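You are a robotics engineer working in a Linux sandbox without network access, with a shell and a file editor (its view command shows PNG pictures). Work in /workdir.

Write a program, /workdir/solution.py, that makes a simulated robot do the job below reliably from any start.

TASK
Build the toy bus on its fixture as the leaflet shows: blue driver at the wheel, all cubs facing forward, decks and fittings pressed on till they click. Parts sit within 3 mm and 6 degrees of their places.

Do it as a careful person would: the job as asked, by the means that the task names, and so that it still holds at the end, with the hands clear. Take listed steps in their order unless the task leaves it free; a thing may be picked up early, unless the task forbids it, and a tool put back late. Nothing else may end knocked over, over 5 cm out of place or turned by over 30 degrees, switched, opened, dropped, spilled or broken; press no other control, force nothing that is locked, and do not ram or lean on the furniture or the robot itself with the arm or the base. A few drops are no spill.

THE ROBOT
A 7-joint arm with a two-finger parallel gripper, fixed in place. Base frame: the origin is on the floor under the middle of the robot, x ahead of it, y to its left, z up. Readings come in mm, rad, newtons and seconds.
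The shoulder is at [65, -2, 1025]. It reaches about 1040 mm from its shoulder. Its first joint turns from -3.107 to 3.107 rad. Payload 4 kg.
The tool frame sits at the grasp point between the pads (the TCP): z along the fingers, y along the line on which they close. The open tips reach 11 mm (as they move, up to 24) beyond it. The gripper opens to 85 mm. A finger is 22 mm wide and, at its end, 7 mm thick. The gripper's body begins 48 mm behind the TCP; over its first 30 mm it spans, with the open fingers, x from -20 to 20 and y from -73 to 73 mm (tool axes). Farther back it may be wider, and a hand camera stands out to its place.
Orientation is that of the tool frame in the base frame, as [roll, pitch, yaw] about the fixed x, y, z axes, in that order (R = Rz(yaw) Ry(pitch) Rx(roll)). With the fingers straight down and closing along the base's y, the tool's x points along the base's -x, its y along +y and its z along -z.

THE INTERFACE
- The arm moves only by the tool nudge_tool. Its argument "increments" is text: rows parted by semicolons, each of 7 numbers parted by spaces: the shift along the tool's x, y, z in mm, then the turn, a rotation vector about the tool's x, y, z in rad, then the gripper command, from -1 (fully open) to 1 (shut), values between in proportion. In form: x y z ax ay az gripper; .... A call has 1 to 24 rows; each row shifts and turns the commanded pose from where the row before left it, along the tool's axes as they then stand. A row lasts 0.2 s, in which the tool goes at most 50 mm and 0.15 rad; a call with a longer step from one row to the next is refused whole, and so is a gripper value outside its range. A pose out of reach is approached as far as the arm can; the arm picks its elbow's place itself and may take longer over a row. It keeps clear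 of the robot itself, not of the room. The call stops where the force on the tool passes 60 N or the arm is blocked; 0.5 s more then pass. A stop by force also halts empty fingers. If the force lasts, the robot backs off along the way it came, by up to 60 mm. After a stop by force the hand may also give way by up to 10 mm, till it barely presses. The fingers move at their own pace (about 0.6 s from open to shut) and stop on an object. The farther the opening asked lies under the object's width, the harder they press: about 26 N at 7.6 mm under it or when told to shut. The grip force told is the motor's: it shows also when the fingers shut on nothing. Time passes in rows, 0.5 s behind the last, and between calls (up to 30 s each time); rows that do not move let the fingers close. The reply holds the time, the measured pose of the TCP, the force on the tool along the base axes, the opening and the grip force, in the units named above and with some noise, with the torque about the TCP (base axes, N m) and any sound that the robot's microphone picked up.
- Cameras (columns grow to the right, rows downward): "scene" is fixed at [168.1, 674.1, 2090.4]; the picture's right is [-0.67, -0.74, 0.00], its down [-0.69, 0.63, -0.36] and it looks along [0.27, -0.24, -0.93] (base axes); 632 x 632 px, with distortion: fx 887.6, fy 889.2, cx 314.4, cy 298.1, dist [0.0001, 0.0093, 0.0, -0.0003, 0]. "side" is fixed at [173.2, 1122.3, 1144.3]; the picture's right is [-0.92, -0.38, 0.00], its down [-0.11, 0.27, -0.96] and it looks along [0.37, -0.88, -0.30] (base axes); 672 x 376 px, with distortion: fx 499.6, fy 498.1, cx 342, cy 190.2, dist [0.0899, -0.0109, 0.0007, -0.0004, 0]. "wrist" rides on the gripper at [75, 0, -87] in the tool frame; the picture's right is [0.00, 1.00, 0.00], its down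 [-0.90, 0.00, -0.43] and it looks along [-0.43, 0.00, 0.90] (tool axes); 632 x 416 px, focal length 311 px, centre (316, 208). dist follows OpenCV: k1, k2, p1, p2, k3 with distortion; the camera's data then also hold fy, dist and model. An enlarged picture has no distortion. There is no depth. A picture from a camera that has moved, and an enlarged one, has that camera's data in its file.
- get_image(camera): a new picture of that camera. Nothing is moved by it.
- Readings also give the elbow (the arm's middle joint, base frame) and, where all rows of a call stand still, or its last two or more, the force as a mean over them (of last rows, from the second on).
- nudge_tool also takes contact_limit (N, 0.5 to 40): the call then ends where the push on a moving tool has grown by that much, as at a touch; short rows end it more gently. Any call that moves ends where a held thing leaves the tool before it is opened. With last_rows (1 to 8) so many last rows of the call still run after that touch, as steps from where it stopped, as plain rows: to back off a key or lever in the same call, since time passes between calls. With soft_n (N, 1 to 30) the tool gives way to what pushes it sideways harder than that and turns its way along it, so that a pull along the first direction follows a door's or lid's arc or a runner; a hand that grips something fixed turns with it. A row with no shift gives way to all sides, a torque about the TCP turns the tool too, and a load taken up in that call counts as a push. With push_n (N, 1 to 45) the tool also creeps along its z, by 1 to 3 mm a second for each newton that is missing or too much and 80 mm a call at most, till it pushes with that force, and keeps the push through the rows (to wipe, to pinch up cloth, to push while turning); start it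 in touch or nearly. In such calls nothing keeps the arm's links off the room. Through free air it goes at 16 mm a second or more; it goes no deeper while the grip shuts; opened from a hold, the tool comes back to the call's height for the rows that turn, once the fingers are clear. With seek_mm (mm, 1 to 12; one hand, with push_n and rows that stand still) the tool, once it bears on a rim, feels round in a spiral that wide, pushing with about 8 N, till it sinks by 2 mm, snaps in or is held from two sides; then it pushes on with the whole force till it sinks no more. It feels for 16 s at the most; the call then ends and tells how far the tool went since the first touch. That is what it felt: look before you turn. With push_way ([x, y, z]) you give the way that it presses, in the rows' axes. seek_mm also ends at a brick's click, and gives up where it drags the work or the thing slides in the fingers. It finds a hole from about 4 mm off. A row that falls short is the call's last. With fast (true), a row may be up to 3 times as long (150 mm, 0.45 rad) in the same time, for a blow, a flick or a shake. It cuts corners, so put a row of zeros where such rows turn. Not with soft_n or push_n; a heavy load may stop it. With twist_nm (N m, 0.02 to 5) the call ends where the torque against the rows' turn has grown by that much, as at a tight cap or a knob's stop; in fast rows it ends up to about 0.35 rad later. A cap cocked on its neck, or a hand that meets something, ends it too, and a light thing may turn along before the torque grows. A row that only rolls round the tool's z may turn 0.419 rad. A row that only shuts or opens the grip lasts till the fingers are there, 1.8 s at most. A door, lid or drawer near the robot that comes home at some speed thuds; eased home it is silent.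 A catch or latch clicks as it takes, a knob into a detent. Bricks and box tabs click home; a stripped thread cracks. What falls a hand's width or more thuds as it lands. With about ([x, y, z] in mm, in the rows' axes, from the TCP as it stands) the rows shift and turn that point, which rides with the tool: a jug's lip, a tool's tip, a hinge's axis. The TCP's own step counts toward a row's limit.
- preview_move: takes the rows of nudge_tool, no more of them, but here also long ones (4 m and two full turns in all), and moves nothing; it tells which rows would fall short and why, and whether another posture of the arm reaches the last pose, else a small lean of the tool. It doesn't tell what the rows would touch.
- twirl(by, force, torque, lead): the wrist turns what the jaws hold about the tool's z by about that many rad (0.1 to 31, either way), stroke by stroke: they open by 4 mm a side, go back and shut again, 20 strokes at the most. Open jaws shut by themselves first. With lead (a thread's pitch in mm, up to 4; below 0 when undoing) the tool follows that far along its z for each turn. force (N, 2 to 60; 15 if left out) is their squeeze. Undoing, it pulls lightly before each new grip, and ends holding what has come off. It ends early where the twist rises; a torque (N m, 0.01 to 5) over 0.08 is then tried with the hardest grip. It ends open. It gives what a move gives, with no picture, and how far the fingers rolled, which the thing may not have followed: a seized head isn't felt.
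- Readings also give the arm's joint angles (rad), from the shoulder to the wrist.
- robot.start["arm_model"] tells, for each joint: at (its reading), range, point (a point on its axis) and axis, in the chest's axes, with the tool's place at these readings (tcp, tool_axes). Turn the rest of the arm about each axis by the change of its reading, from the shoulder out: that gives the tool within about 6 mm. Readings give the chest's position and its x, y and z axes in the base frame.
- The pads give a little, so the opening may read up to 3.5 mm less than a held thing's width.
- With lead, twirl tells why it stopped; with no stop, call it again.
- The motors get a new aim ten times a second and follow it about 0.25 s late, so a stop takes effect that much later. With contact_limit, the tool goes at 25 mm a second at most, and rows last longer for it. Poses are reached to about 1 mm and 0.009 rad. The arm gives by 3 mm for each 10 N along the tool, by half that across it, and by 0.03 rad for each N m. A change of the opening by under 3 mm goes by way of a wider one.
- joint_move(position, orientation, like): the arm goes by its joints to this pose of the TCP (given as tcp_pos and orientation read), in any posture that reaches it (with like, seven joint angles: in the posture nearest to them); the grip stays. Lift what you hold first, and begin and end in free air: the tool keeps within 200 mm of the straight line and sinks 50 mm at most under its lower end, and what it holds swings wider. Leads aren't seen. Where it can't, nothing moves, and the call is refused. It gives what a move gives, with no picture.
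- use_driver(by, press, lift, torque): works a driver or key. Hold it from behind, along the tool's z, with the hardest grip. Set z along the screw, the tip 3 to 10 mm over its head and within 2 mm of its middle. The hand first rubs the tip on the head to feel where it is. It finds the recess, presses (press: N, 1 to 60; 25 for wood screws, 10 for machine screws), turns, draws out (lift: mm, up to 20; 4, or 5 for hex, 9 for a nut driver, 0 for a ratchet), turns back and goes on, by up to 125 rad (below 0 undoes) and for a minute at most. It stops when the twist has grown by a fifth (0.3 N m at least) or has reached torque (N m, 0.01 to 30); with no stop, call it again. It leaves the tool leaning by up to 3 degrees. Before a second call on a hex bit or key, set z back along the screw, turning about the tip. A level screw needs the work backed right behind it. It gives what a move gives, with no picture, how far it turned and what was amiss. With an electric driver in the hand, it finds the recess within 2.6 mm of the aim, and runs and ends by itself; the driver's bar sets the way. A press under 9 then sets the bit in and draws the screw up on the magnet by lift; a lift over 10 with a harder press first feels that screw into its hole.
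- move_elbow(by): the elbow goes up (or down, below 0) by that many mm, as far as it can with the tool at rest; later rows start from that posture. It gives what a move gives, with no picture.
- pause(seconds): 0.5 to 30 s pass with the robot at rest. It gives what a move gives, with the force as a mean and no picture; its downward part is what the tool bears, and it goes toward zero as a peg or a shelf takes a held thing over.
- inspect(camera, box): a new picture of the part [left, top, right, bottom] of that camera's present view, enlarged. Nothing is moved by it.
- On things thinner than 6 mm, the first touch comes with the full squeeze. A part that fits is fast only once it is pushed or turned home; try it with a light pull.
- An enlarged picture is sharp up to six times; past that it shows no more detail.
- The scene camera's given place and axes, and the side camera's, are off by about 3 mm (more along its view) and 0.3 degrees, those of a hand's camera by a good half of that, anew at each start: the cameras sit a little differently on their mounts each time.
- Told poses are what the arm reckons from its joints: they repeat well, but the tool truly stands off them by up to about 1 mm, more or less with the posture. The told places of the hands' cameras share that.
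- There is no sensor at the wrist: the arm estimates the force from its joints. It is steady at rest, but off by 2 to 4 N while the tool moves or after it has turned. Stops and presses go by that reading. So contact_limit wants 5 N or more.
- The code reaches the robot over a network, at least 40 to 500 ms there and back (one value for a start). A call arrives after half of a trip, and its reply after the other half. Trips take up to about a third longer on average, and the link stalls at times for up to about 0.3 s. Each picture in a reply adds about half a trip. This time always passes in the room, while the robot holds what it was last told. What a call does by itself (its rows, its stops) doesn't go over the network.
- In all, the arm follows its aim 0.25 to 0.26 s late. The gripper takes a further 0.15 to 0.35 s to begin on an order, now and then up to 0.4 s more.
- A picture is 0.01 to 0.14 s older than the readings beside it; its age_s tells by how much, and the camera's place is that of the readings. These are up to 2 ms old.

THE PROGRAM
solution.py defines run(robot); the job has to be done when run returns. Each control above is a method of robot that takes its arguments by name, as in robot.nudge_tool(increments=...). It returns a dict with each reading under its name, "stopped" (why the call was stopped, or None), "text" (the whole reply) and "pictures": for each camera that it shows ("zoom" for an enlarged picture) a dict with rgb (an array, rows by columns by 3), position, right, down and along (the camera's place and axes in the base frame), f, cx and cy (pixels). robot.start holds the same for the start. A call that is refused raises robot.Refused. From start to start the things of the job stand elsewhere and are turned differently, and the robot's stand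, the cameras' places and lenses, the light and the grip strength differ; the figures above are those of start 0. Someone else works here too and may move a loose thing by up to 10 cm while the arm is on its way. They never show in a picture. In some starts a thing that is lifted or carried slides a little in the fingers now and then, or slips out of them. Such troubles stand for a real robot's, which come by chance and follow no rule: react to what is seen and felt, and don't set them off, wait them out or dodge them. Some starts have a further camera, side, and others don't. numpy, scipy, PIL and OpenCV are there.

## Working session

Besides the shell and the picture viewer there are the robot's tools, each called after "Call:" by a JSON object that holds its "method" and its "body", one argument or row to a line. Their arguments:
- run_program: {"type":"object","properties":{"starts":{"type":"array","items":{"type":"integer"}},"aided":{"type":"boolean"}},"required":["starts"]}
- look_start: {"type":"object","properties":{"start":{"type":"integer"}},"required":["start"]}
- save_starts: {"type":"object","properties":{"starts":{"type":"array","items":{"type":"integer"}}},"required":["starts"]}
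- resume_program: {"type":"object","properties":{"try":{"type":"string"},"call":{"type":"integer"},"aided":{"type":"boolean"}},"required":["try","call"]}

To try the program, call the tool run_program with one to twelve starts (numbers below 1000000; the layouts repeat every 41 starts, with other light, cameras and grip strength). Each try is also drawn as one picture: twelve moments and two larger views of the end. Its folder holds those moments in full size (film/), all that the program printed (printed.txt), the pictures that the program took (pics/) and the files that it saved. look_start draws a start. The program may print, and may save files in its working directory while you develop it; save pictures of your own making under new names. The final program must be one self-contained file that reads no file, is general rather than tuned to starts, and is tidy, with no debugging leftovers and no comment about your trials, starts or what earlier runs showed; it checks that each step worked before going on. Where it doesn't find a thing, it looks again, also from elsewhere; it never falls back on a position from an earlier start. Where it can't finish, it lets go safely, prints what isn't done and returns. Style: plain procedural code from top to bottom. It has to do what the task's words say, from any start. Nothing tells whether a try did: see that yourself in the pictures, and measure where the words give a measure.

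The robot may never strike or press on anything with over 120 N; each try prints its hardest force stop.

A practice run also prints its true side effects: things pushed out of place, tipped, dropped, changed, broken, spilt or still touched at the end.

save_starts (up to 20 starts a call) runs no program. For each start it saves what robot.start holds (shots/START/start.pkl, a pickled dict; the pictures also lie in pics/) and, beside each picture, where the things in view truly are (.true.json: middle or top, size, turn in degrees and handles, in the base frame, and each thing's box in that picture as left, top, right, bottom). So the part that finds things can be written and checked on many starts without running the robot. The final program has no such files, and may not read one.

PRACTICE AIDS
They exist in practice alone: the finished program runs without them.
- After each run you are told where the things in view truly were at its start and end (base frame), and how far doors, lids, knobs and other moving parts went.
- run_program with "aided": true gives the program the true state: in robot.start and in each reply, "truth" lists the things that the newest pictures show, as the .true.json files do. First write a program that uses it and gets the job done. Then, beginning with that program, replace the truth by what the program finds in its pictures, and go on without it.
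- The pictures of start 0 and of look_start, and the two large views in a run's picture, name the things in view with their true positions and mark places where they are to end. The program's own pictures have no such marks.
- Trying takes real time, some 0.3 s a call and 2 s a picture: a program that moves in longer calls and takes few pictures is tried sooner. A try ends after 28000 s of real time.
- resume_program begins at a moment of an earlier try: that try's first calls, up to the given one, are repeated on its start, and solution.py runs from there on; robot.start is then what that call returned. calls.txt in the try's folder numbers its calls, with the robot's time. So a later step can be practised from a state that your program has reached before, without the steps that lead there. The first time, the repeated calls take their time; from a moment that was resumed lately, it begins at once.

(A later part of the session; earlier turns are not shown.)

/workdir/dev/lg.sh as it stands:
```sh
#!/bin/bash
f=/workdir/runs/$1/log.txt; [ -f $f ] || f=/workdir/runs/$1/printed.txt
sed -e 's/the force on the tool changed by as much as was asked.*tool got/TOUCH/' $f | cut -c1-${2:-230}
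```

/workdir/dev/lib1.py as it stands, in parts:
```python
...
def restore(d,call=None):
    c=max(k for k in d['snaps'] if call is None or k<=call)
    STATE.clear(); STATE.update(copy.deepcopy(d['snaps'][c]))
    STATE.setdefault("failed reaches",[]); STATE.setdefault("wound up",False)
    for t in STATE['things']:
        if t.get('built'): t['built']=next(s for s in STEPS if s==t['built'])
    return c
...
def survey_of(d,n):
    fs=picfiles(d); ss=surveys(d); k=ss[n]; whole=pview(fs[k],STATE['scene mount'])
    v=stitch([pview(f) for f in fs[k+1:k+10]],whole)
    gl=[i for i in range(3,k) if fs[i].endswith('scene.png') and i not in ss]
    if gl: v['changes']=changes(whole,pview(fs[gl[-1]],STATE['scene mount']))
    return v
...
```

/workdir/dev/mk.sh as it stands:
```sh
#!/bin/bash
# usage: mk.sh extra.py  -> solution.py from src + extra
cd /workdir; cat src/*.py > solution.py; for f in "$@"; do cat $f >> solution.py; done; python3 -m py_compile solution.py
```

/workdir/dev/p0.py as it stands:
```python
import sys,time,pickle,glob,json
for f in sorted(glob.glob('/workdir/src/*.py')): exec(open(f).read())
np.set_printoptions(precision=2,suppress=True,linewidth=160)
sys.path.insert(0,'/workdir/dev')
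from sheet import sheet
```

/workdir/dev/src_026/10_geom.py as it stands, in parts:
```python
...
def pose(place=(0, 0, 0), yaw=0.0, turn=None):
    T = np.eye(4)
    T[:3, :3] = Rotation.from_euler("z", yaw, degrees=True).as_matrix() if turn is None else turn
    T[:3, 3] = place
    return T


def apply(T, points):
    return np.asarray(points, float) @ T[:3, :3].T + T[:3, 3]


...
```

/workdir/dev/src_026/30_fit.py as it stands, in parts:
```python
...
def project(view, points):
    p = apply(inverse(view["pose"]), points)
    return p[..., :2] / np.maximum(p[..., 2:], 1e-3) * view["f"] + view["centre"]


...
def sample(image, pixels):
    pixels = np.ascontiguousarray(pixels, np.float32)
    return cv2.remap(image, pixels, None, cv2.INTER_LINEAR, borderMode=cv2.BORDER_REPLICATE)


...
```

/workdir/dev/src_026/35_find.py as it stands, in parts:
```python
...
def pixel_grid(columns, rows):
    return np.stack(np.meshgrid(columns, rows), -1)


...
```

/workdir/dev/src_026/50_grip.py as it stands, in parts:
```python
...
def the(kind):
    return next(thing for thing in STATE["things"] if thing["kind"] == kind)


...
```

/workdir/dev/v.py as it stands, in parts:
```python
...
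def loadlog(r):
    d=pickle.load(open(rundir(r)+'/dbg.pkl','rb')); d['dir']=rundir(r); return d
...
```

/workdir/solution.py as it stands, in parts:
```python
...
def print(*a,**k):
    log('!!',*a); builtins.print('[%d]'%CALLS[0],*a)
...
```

```bash
cd /workdir && dev/lg.sh 026_start143 | grep -v move_elbow | awk '/STEP 9 /,/STEP 11 /'; echo; dev/lg.sh 026_start63 | grep -v move_elbow | awk '/STEP 7 /,/STEP 9 /'
```

```text
STEP 9 ('bonnet', None, 'lower deck', (68.5, 0, 30)) call 338 t=599 cpu 60
  fit[345] look_over bonnet a=0.61 d= [ 0.04  0.29  0.53  0.    0.   -0.37]
  pick bonnet [664.56 439.16 741.08] yaw -95.0 lean 0 tilt 24 w 47.9 59.9 room 3.2 to [551.08 272.71 795.38] lean 0 
  fit[353] reach_for bonnet a=0.63 d= [ 0.22 -0.3   0.    0.   -0.    0.24]
  fit[358] in_hand bonnet a=0.67 d= [ 0.65 -0.06 -1.4  -0.   -2.04  0.  ]
  held w=48.0 f=43.1
  fit[362] in_hand bonnet a=0.79 d= [-2.42 -0.11  2.18 -0.    7.4   0.  ]
  SLID [-4.1  -0.11  2.22 -0.    7.4   0.  ]
    [365]  stopped in row 18: TOUCH tcp [551.2 271.1 821.8] w 48.0 
  pressed 9: off [ 0.01 -0.39 -1.77] F [ 0.4 -1.2  1.6]
    [366]  stopped in row 6: TOUCH tcp [551.4 271.  821.7] w 48.0 
  pressed 16: off [ 0.21 -0.49 -1.87] F [-0.7 -1.  -0.3]
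  fit[368] in_hand bonnet a=0.76 d= [ 0.38  0.03 -0.18 -0.   -1.82  0.  ]
    [372]  stopped in row 19: TOUCH tcp [551.4 270.8 821.9] w 48.0 
  pressed 9: off [ 0.21 -0.69 -1.67] F [-0.1 -0.5 -0.3]
    [373]  stopped in row 6: TOUCH tcp [551.3 270.9 822. ] w 48.0 
  pressed 16: off [ 0.11 -0.59 -1.57] F [-1.   0.2  1.7]
!! Setback: the bonnet doesn't go into its place
RECOVER call 374 holding True 48.0
    [377]  stopped in row 19: TOUCH tcp [404.6 245.5 767.3] w 48.0 
  pressed 6: off [ 0.87 -0.03 -2.27] F [2.  0.5 1.5]
 check_bus call 379
  fit[385] check_fit lower deck a=0.64 d= [ 0.4  -0.13  0.24  0.25  0.07  0.11]
  fit[391] check_bus cub a=0.62 d= [ 0.04  0.21  1.07  0.76 -0.26  0.7 ]
  fit[391] check_bus cub a=0.59 d= [-0.34 -0.28  0.95 -0.11  0.32  0.99]
  fit[391] check_bus cub a=0.61 d= [ 0.24 -0.11  0.7   0.9   0.8   0.35]
  fit[397] look_over bonnet a=0.62 d= [ 1.58  0.47  0.03  0.    0.   -0.42]
  pick bonnet [405.42 244.78 741.38] yaw 89.6 lean 0 tilt 0 w 47.9 59.9 room 6.0 to [551.34 272.69 795.38] lean 0 
  fit[405] reach_for bonnet a=0.68 d= [-0.47  0.07  0.    0.   -0.   -0.17]
  fit[410] in_hand bonnet a=0.68 d= [-0.09 -0.02  0.48 -0.    0.27  0.  ]
  held w=48.0 f=42.9
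  fit[414] in_hand bonnet a=0.65 d= [ 0.09 -0.01 -0.09  0.   -0.49  0.  ]
    [416]  heard: snap | stopped in row 18: TOUCH tcp [551.  275.5 821.2] w 48.0 
  pressed 9: off [-0.33 -0.45  0.4 ] F [ 3.  -0.3  0.5]
  fit[425] check_fit bonnet a=0.70 d= [-0.34 -0.35 -0.68  1.27 -0.52 -0.04]
STEP 10 ('flower', None, 'bonnet', (1.4, 0, 15.2)) call 425 t=764 cpu 71
  fit[431] look_over flower a=0.59 d= [-0.6  -0.86  0.28 -0.   -0.   71.52]
  pick flower [412.83 312.9  741.18] yaw 140.1 lean 0 tilt 0 w 17.7 29.7 room 5.9 to [551.1  271.19 810.58] lean 0 
  fit[438] reach_for flower a=0.63 d= [-0.11 -0.16  0.    0.   -0.   -0.05]
  fit[443] in_hand flower a=0.66 d= [-0.31 -0.05  0.69  0.   -0.07 -0.  ]
  held w=17.2 f=42.3
  fit[446] in_hand flower a=0.64 d= [-0.25 -0.01  0.35  0.   -0.62 -0.  ]
    [448]  heard: snap | stopped in row 16: TOUCH tcp [550.9 270.6 843.6] w 17.2 
  pressed 9: off [-0.05 -0.54 -0.1 ] F [ 1.  -2.9  2.5]
  fit[455] check_fit flower a=0.60 d= [ 0.28 -0.14  0.47 -0.25 -0.12  0.03]
STEP 11 ('pillar', None, 'lower deck', (-76, -19, 30)) call 455 t=814 cpu 75

STEP 7 ('cub', 'green', 'lower deck', (-17, 0, 18)) call 281 t=538 cpu 43
  fit[288] look_over cub a=0.67 d= [-0.38  0.2   1.07 -0.   -0.    0.48]
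  pick cub [606.41 276.85 740.12] yaw -172.1 lean 0 tilt 0 w 25.2 37.2 room 5.7 to [449.95 257.39 782.42] lean 0 {'blue': 0.0, 'green': 1.71, 'orange': 0.0}
  fit[294] reach_for cub a=0.67 d= [-0.54  0.    0.   -0.   -0.    0.03]
  fit[299] in_hand cub a=0.40 d= [-0.01  0.12  0.3  -0.    0.46  0.  ]
  held w=25.3 f=44.0
    [301]  heard: thud | stopped in row 11: the held thing left the tool; the commanded pose is now the measured one tcp [499.9 267.8 877.5] w 11.7 [ 0.36  0.67 -0.3   1.51  0.23  0.99  0.36]
!! Setback: the arm was stopped in row 11: the held thing left the tool; the commanded pose is now the measured one
RECOVER call 302 holding False 11.7
!! STOCK call 303 - 314 lacking {} gone [] new ['cub [547, 288, 751] 0.72 LEAN 87']
  fit[319] look_over cub a=0.40 d= [  -0.53    0.73   -0.28 -145.96 -104.91   -9.4 ]
  fit[319] FREE look_over cub a=0.65 d= [ -0.02   0.64   0.73 143.93 107.57  -3.09]
     lean 95 bottom -0.2
  SHIFT cub [547.54 288.06 753.07] yaw 40.7 lean 95 tilt 5 w 42.1 54.1 room 5.8 to [589.28 298.09 751.  ] lean 90 {'blue': 0.0, 'green': 1.73, 'orange': 0.0}
  fit[328] reach_for cub a=0.71 d= [-0.1  -0.13 -0.   -0.   -0.   -0.11]
  fit[333] in_hand cub a=0.54 d= [-0.72  0.04  1.53  0.   -1.64 -0.  ]
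  held w=42.5 f=43.7
    [336]  stopped in row 17: TOUCH tcp [594.2 277.6 766.6] w 42.0 
  pressed 6: off [0.3  0.34 0.4 ] F [-0.2 -0.5  2.3]
  fit[344] look_over cub a=0.38 d= [-0.77  0.66  0.52  0.   -0.    0.22]
  fit[344] FREE look_over cub a=0.62 d= [-0.73  0.4   0.69  4.86 -5.64 -0.56]
     lean 95 bottom 0.1
  SHIFT cub [588.73 298.49 753.21] yaw -86.7 lean 95 tilt 40 w 25.8 37.8 room 6.0 to [592.17 276.88 740.42] lean 0 {'blue': 0.0, 'green': 1.75, 'orange': 0.0}
  fit[352] reach_for cub a=0.77 d= [ 0.18 -0.48 -0.   -0.   -0.    0.13]
  fit[357] in_hand cub a=0.64 d= [ 0.17 -0.19  1.3   0.   -0.36  0.  ]
  held w=25.3 f=43.8
    [361]  stopped in row 19: TOUCH tcp [592.3 259.5 779.4] w 25.3 
  pressed 6: off [ 0.23 -0.23 -0.09] F [0.5 0.5 1.7]
 check_bus call 363
  fit[369] check_fit lower deck a=0.60 d= [ 0.38  0.17  0.16 -0.    0.08  0.15]
  fit[375] check_bus cub a=0.62 d= [-0.55 -0.34  1.37  0.06  0.61  0.37]
  fit[382] look_over cub a=0.68 d= [-0.27  1.02  0.96 -0.   -0.   -0.74]
  pick cub [591.91 277.9  740.42] yaw -90.7 lean 0 tilt 0 w 25.2 37.2 room 5.7 to [450.11 257.48 782.42] lean 0 {'blue': 0.0, 'green': 1.6, 'orange': 0.0}
  fit[389] reach_for cub a=0.69 d= [-0.02 -0.44  0.    0.   -0.   -0.01]
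  fit[394] in_hand cub a=0.65 d= [-0.54 -0.01  0.94 -0.    0.34  0.  ]
  held w=25.3 f=43.8
  fit[397] in_hand cub a=0.30 d= [  7.44  -0.02   5.28  -1.14  -0.88 -25.7 ]
!! Setback: the cub can't be made out in the fingers
    [398]  stopped in row 1: the held thing left the tool; the commanded pose is now the measured one tcp [451.3 258.6 859.8] w 11.2 [ 0.35  0.61 -0.35  1.7   0.26  0.86  0.77]
RECOVER call 398 holding False 11.2
!! STOCK call 400 - 412 lacking {} gone [] new ['cub [446, 248, 805] 0.64 LEAN 87']
  fit[418] look_over cub a=0.30 d= [-0.32  1.55 -2.3  59.51 86.26  0.33]
  fit[418] FREE look_over cub a=0.60 d= [   0.01    0.72   -0.91  -69.7  -124.71  -29.47]
     lean 70 bottom 46.7
  SHIFT cub [446.12 250.58 796.5 ] yaw -58.7 lean 70 tilt 0 w 20.9 32.9 room 2.9 to [341.53 318.07 750.82] lean 88 {'blue': 0.0, 'green': 1.65, 'orange': 0.01}
  fit[427] reach_for cub a=0.69 d= [-0.14  0.04  0.    0.    0.   -0.07]
  fit[432] in_hand cub a=0.66 d= [-0.22  0.01  0.37  0.    0.25  0.  ]
  held w=20.9 f=43.9
    [435]  stopped in row 16: TOUCH tcp [330.3 327.4 770.8] w 20.5 
  pressed 6: off [0.39 0.07 0.27] F [-0.1  0.   2. ]
  fit[443] look_over cub a=0.61 d= [ 0.63  0.13  0.23 -0.   -0.   -0.17]
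  fit[443] FREE look_over cub a=0.63 d= [ 0.57  0.21  0.34 -1.3  -1.68 -0.1 ]
     lean 91 bottom 0.1
  SHIFT cub [342.09 318.23 751.94] yaw 57.1 lean 91 tilt 48 w 23.3 35.3 room 6.0 to [324.06 330.1  740.42] lean 0 {'blue': 0.0, 'green': 1.79, 'orange': 0.0}
  fit[450] reach_for cub a=0.61 d= [-0.14 -0.04 -0.   -0.   -0.   -0.08]
  fit[455] in_hand cub a=0.44 d= [-0.66 -0.35  1.49  0.   -1.08 -0.  ]
  held w=21.1 f=43.8
    [459]  stopped in row 17: TOUCH tcp [329.4 315.7 781.6] w 20.9 
  pressed 6: off [-0.14 -0.14  0.43] F [0.5 1.  0.6]
 check_bus call 461
  fit[467] check_fit lower deck a=0.60 d= [ 0.39 -0.56  0.79 -0.06  0.28  0.14]
  fit[474] check_bus cub a=0.64 d= [-0.56 -0.9   1.45  0.06  0.58  0.11]
  fit[480] look_over cub a=0.66 d= [ 0.07  0.96  0.71  0.   -0.    6.6 ]
  pick cub [324.07 331.01 740.42] yaw -22.7 lean 0 tilt 0 w 25.2 37.2 room 5.7 to [450.23 257.19 782.42] lean 0 {'blue': 0.0, 'green': 1.6, 'orange': 0.0}
  fit[489] reach_for cub a=0.74 d= [ 0.47 -0.14  0.    0.    0.    0.03]
  fit[494] in_hand cub a=0.65 d= [-0.08 -0.03  0.56 -0.    0.24 -0.  ]
  held w=25.3 f=44.3
  fit[497] in_hand cub a=0.67 d= [ 0.16 -0.02 -0.11  0.    0.21  0.  ]
    [501]  stopped in row 16: TOUCH tcp [450.3 257.4 824.9] w 25.3 
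  pressed 9: off [ 0.07 -0.2   0.1 ] F [-1.4 -1.3  2.1]
  fit[508] check_fit cub a=0.65 d= [-0.04  0.84  0.85  0.4  -0.08  0.18]
STEP 8 ('cub', 'blue', 'lower deck', (18, 0, 18)) call 508 t=1116 cpu 218
  fit[515] look_over cub a=0.64 d= [ 0.53 -0.15  0.95 -0.   -0.    1.44]
  pick cub [518.88 359.31 740.12] yaw -30.8 lean 0 tilt 0 w 25.2 37.2 room 5.4 to [450.48 222.19 782.42] lean 0 {'blue': 1.68, 'green': 0.0, 'orange': 0.0}
  fit[523] reach_for cub a=0.70 d= [ 0.73 -0.31  0.    0.    0.   -0.04]
  fit[528] in_hand cub a=0.53 d= [ 0.01 -0.21  0.15  0.    0.15 -0.  ]
  held w=25.3 f=43.5
  fit[532] in_hand cub a=0.69 d= [ 0.14 -0.17 -0.33  1.    0.69  4.69]
  SLID [-0.14  0.21 -0.28  1.    0.69  4.69]
    [536]  stopped in row 18: TOUCH tcp [450.6 222.  823.8] w 25.3 
  pressed 9: off [ 0.33  0.02 -0.33] F [ 0.1 -0.6  0.9]
  fit[543] check_fit cub a=0.66 d= [-0.18  0.68  0.89  0.57 -0.25  0.05]
STEP 9 ('bonnet', None, 'lower deck', (68.5, 0, 30)) call 543 t=1190 cpu 228
```

```bash
cd /workdir && for f in src/*.py; do awk -v f=$f 'length>120 {print f":"NR": "length}' $f; done; python3 -m pyflakes --version; dev/mk.sh && cp solution.py /tmp/plain.py && python3 - <<'E'
import ast,re
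s=open('/tmp/plain.py').read(); t=ast.parse(s)
names=[n.name for n in t.body if isinstance(n,(ast.FunctionDef,ast.ClassDef))]+[x.id for n in t.body if isinstance(n,ast.Assign) for tg in n.targets for x in ast.walk(tg) if isinstance(x,ast.Name)]
for n in names:
    if len(re.findall(r'\b%s\b'%n,s))<2: print('unused',n)
import collections
print([k for k,v in collections.Counter(names).items() if v>1])
for n in t.body:
    if isinstance(n,ast.FunctionDef):
        st={x.id for x in ast.walk(n) if isinstance(x,ast.Name) and isinstance(x.ctx,ast.Store)}|{a.arg for a in n.args.args}
        ld={x.id for x in ast.walk(n) if isinstance(x,ast.Name) and isinstance(x.ctx,ast.Load)}
        if st-ld-{'_'}: print(n.name,'unused locals',st-ld-{'_'})
        sh=st&set(names)
        if sh: print(n.name,'shadows',sh)
print(collections.Counter(re.findall(r'STATE\["([^"]+)"\]',s)))
E
ls shots | tr '\n' ' '; ls start0 start0/pics; ls dev
```

```text
src/20_shapes.py:109: 126
src/30_fit.py:161: 123
src/35_find.py:22: 124
src/35_find.py:26: 122
src/35_find.py:91: 139
src/35_find.py:154: 122
src/35_find.py:183: 124
src/35_find.py:249: 130
src/35_find.py:325: 123
src/35_find.py:368: 148
src/45_look.py:71: 123
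src/45_look.py:115: 124
src/50_grip.py:101: 123
src/50_grip.py:108: 123
src/50_grip.py:113: 125
src/50_grip.py:146: 123
src/60_handle.py:35: 121
src/60_handle.py:155: 122
src/70_job.py:38: 124
src/70_job.py:66: 124
unused run
[]
petals shadows {'spread'}
on_level shadows {'flat'}
trace shadows {'others'}
search shadows {'others'}
refine shadows {'others'}
evidence shadows {'others'}
paint_samples shadows {'others'}
sweep shadows {'others'}
judge shadows {'others'}
shirt_votes shadows {'others'}
Counter({'tool': 16, 'table': 15, 'aimed': 14, 'things': 14, 'held': 13, 'width': 10, 'hold': 9, 'shoulder': 7, 'robot': 6, 'earlier view': 5, 'seeming': 5, 'unchecked': 5, 'clicks': 4, 'failed reaches': 4, 'popped': 3, 'grip': 3, 'wound up': 3, 'stale': 3, 'hand length': 2, 'joints': 2, 'mount': 2, 'table view': 2, 'bare table': 2, 'mistaken': 2, 'arm lengths': 1, 'wrist view': 1, 'scene mount': 1, 'scene view': 1, 'plan': 1})
0 1 10 100 101 102 103 11 12 13 14 15 16 17 18 19 2 3 4 41 42 49 5 51 52 54 56 58 59 6 60 62 63 64 65 66 67 68 69 7 8 82 83 84 85 86 87 88 89 9 90 91 92 93 94 95 96 97 98 99 start0:
pics

start0/pics:
000_scene.json
000_scene.png
000_side.json
000_side.png
000_wrist.json
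000_wrist.png
all.sh
c1.txt
c2.txt
cam.py
cover.py
cover1.pkl
cover2.pkl
d0.py
dbg.py
e.py
e1.py
e2.py
e3.py
e4.py
f1.py
f2.py
f3.py
far.py
fit1.pkl
fit2.pkl
fit3.pkl
geo10.pkl
k.py
lg.sh
lib0.py
lib1.py
lying.pkl
m1.png
m2.png
mk.sh
mkres.py
models.py
mont.py
p0.py
p1.py
pall.sh
rect.py
res.py
sheet.py
src_013
src_019
src_026
st.py
sub.py
t.py
t1.py
t10.png
t19.png
t2.py
t3.py
v.py
worlds.pkl
x1.py
python3.13: No module named pyflakes
```

View /workdir/runs/026_start90/film.png

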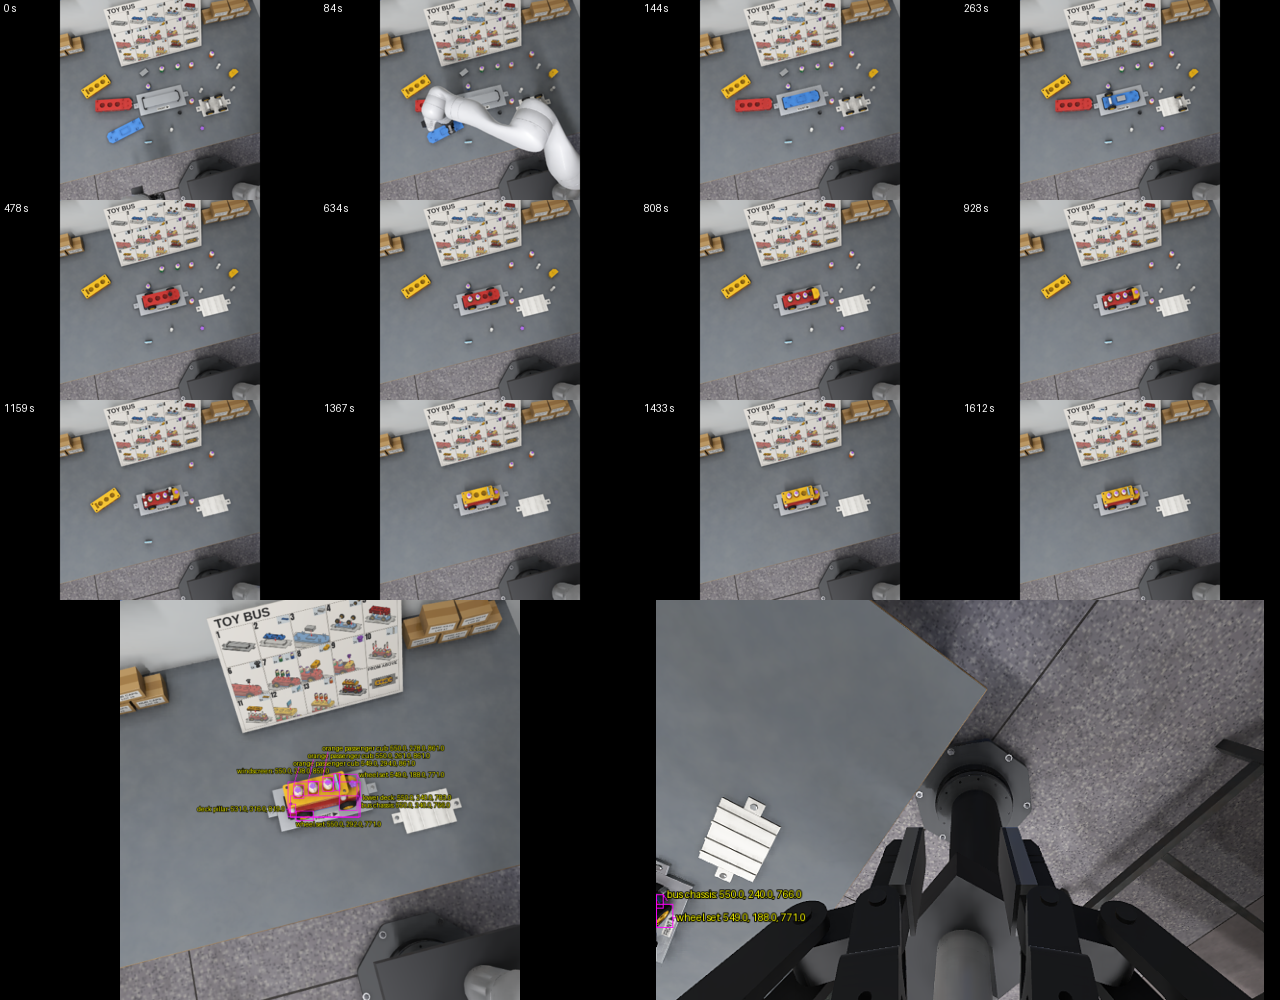

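```bash
cd /workdir && cat dev/v.py | head -40; cat > dev/leaf.py <<'E'
exec(open('/workdir/dev/lib1.py').read())
ims=[]
for r in ['026_start90','026_start143','026_start63','026_start101']:
    d=loadlog(r); c=sorted(d['snaps'])[1]; restore(d,c)
    v=survey_of(d,0); T=the('leaflet')['T']
    lean=pose(turn=Rotation.from_euler("y", -60, degrees=True).as_matrix())
    g=pixel_grid(np.linspace(230,-230,920),np.linspace(320,-15,670))
    P=apply(T@lean,np.stack([g[...,1],g[...,0],0*g[...,0]+2],-1))
    ims.append(sample(v['rgb'],project(v,P)))
cv2.imwrite('/workdir/dev/m1.png',np.vstack([np.hstack(ims[:2]),np.hstack(ims[2:])])[:,:,::-1])
E
python3 dev/leaf.py
```

```text
exec(open('/workdir/dev/p0.py').read())
def rundir(r): return sorted(glob.glob(f'/workdir/runs/{r}*'),key=len)[0]
def loadlog(r):
    d=pickle.load(open(rundir(r)+'/dbg.pkl','rb')); d['dir']=rundir(r); return d
def full(d,v):
    if 'files' not in d:
        fs=sorted(glob.glob(d['dir']+'/pics/*_zoom.png'),key=lambda f:int(f.split('/')[-1].split('_')[0]))
        d['files']=[(f,json.load(open(f[:-3]+'json'))) for f in fs]
    f=min(d['files'],key=lambda x:np.abs(np.array(x[1]['position'])-v['told'][:3,3]).sum()+abs(x[1]['f']-v['f'])+abs(x[1]['cx']-0.5-v['centre'][0]))[0]
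    return dict(v,rgb=cv2.imread(f)[:,:,::-1].copy())
def overlay(shape,T,v,others=(),img=None,n=700):
    im=(v['rgb'] if img is None else img).copy()
    pts,px,nr,_=trace(shape,T,v,others,n)
    if len(px)==0: return im
    off,w=match(v,px,nr,max(1,0.2*pixels_per_mm(v,T[:3,3])))
    for (a,b),ww in zip(px,w): cv2.circle(im,(int(a*16),int(b*16)),12,(0,255,0) if ww>0.4 else (255,255,0),-1,cv2.LINE_AA,4)
    return im
def near_of(e): return [(SHAPES[k],T) for k,T in e['near']]
def show(d,es,out='/workdir/dev/m1.png',cols=3,scale=0.7,key='T'):
    it=[]
    for e in es:
        for v in e['views']: it.append(('%d %s %s %.2f'%(v['call'],e['who'],e['kind'],e['a']),overlay(SHAPES[e['kind']],e[key],full(d,v),near_of(e))))
    sheet(it,out,cols,scale)
```

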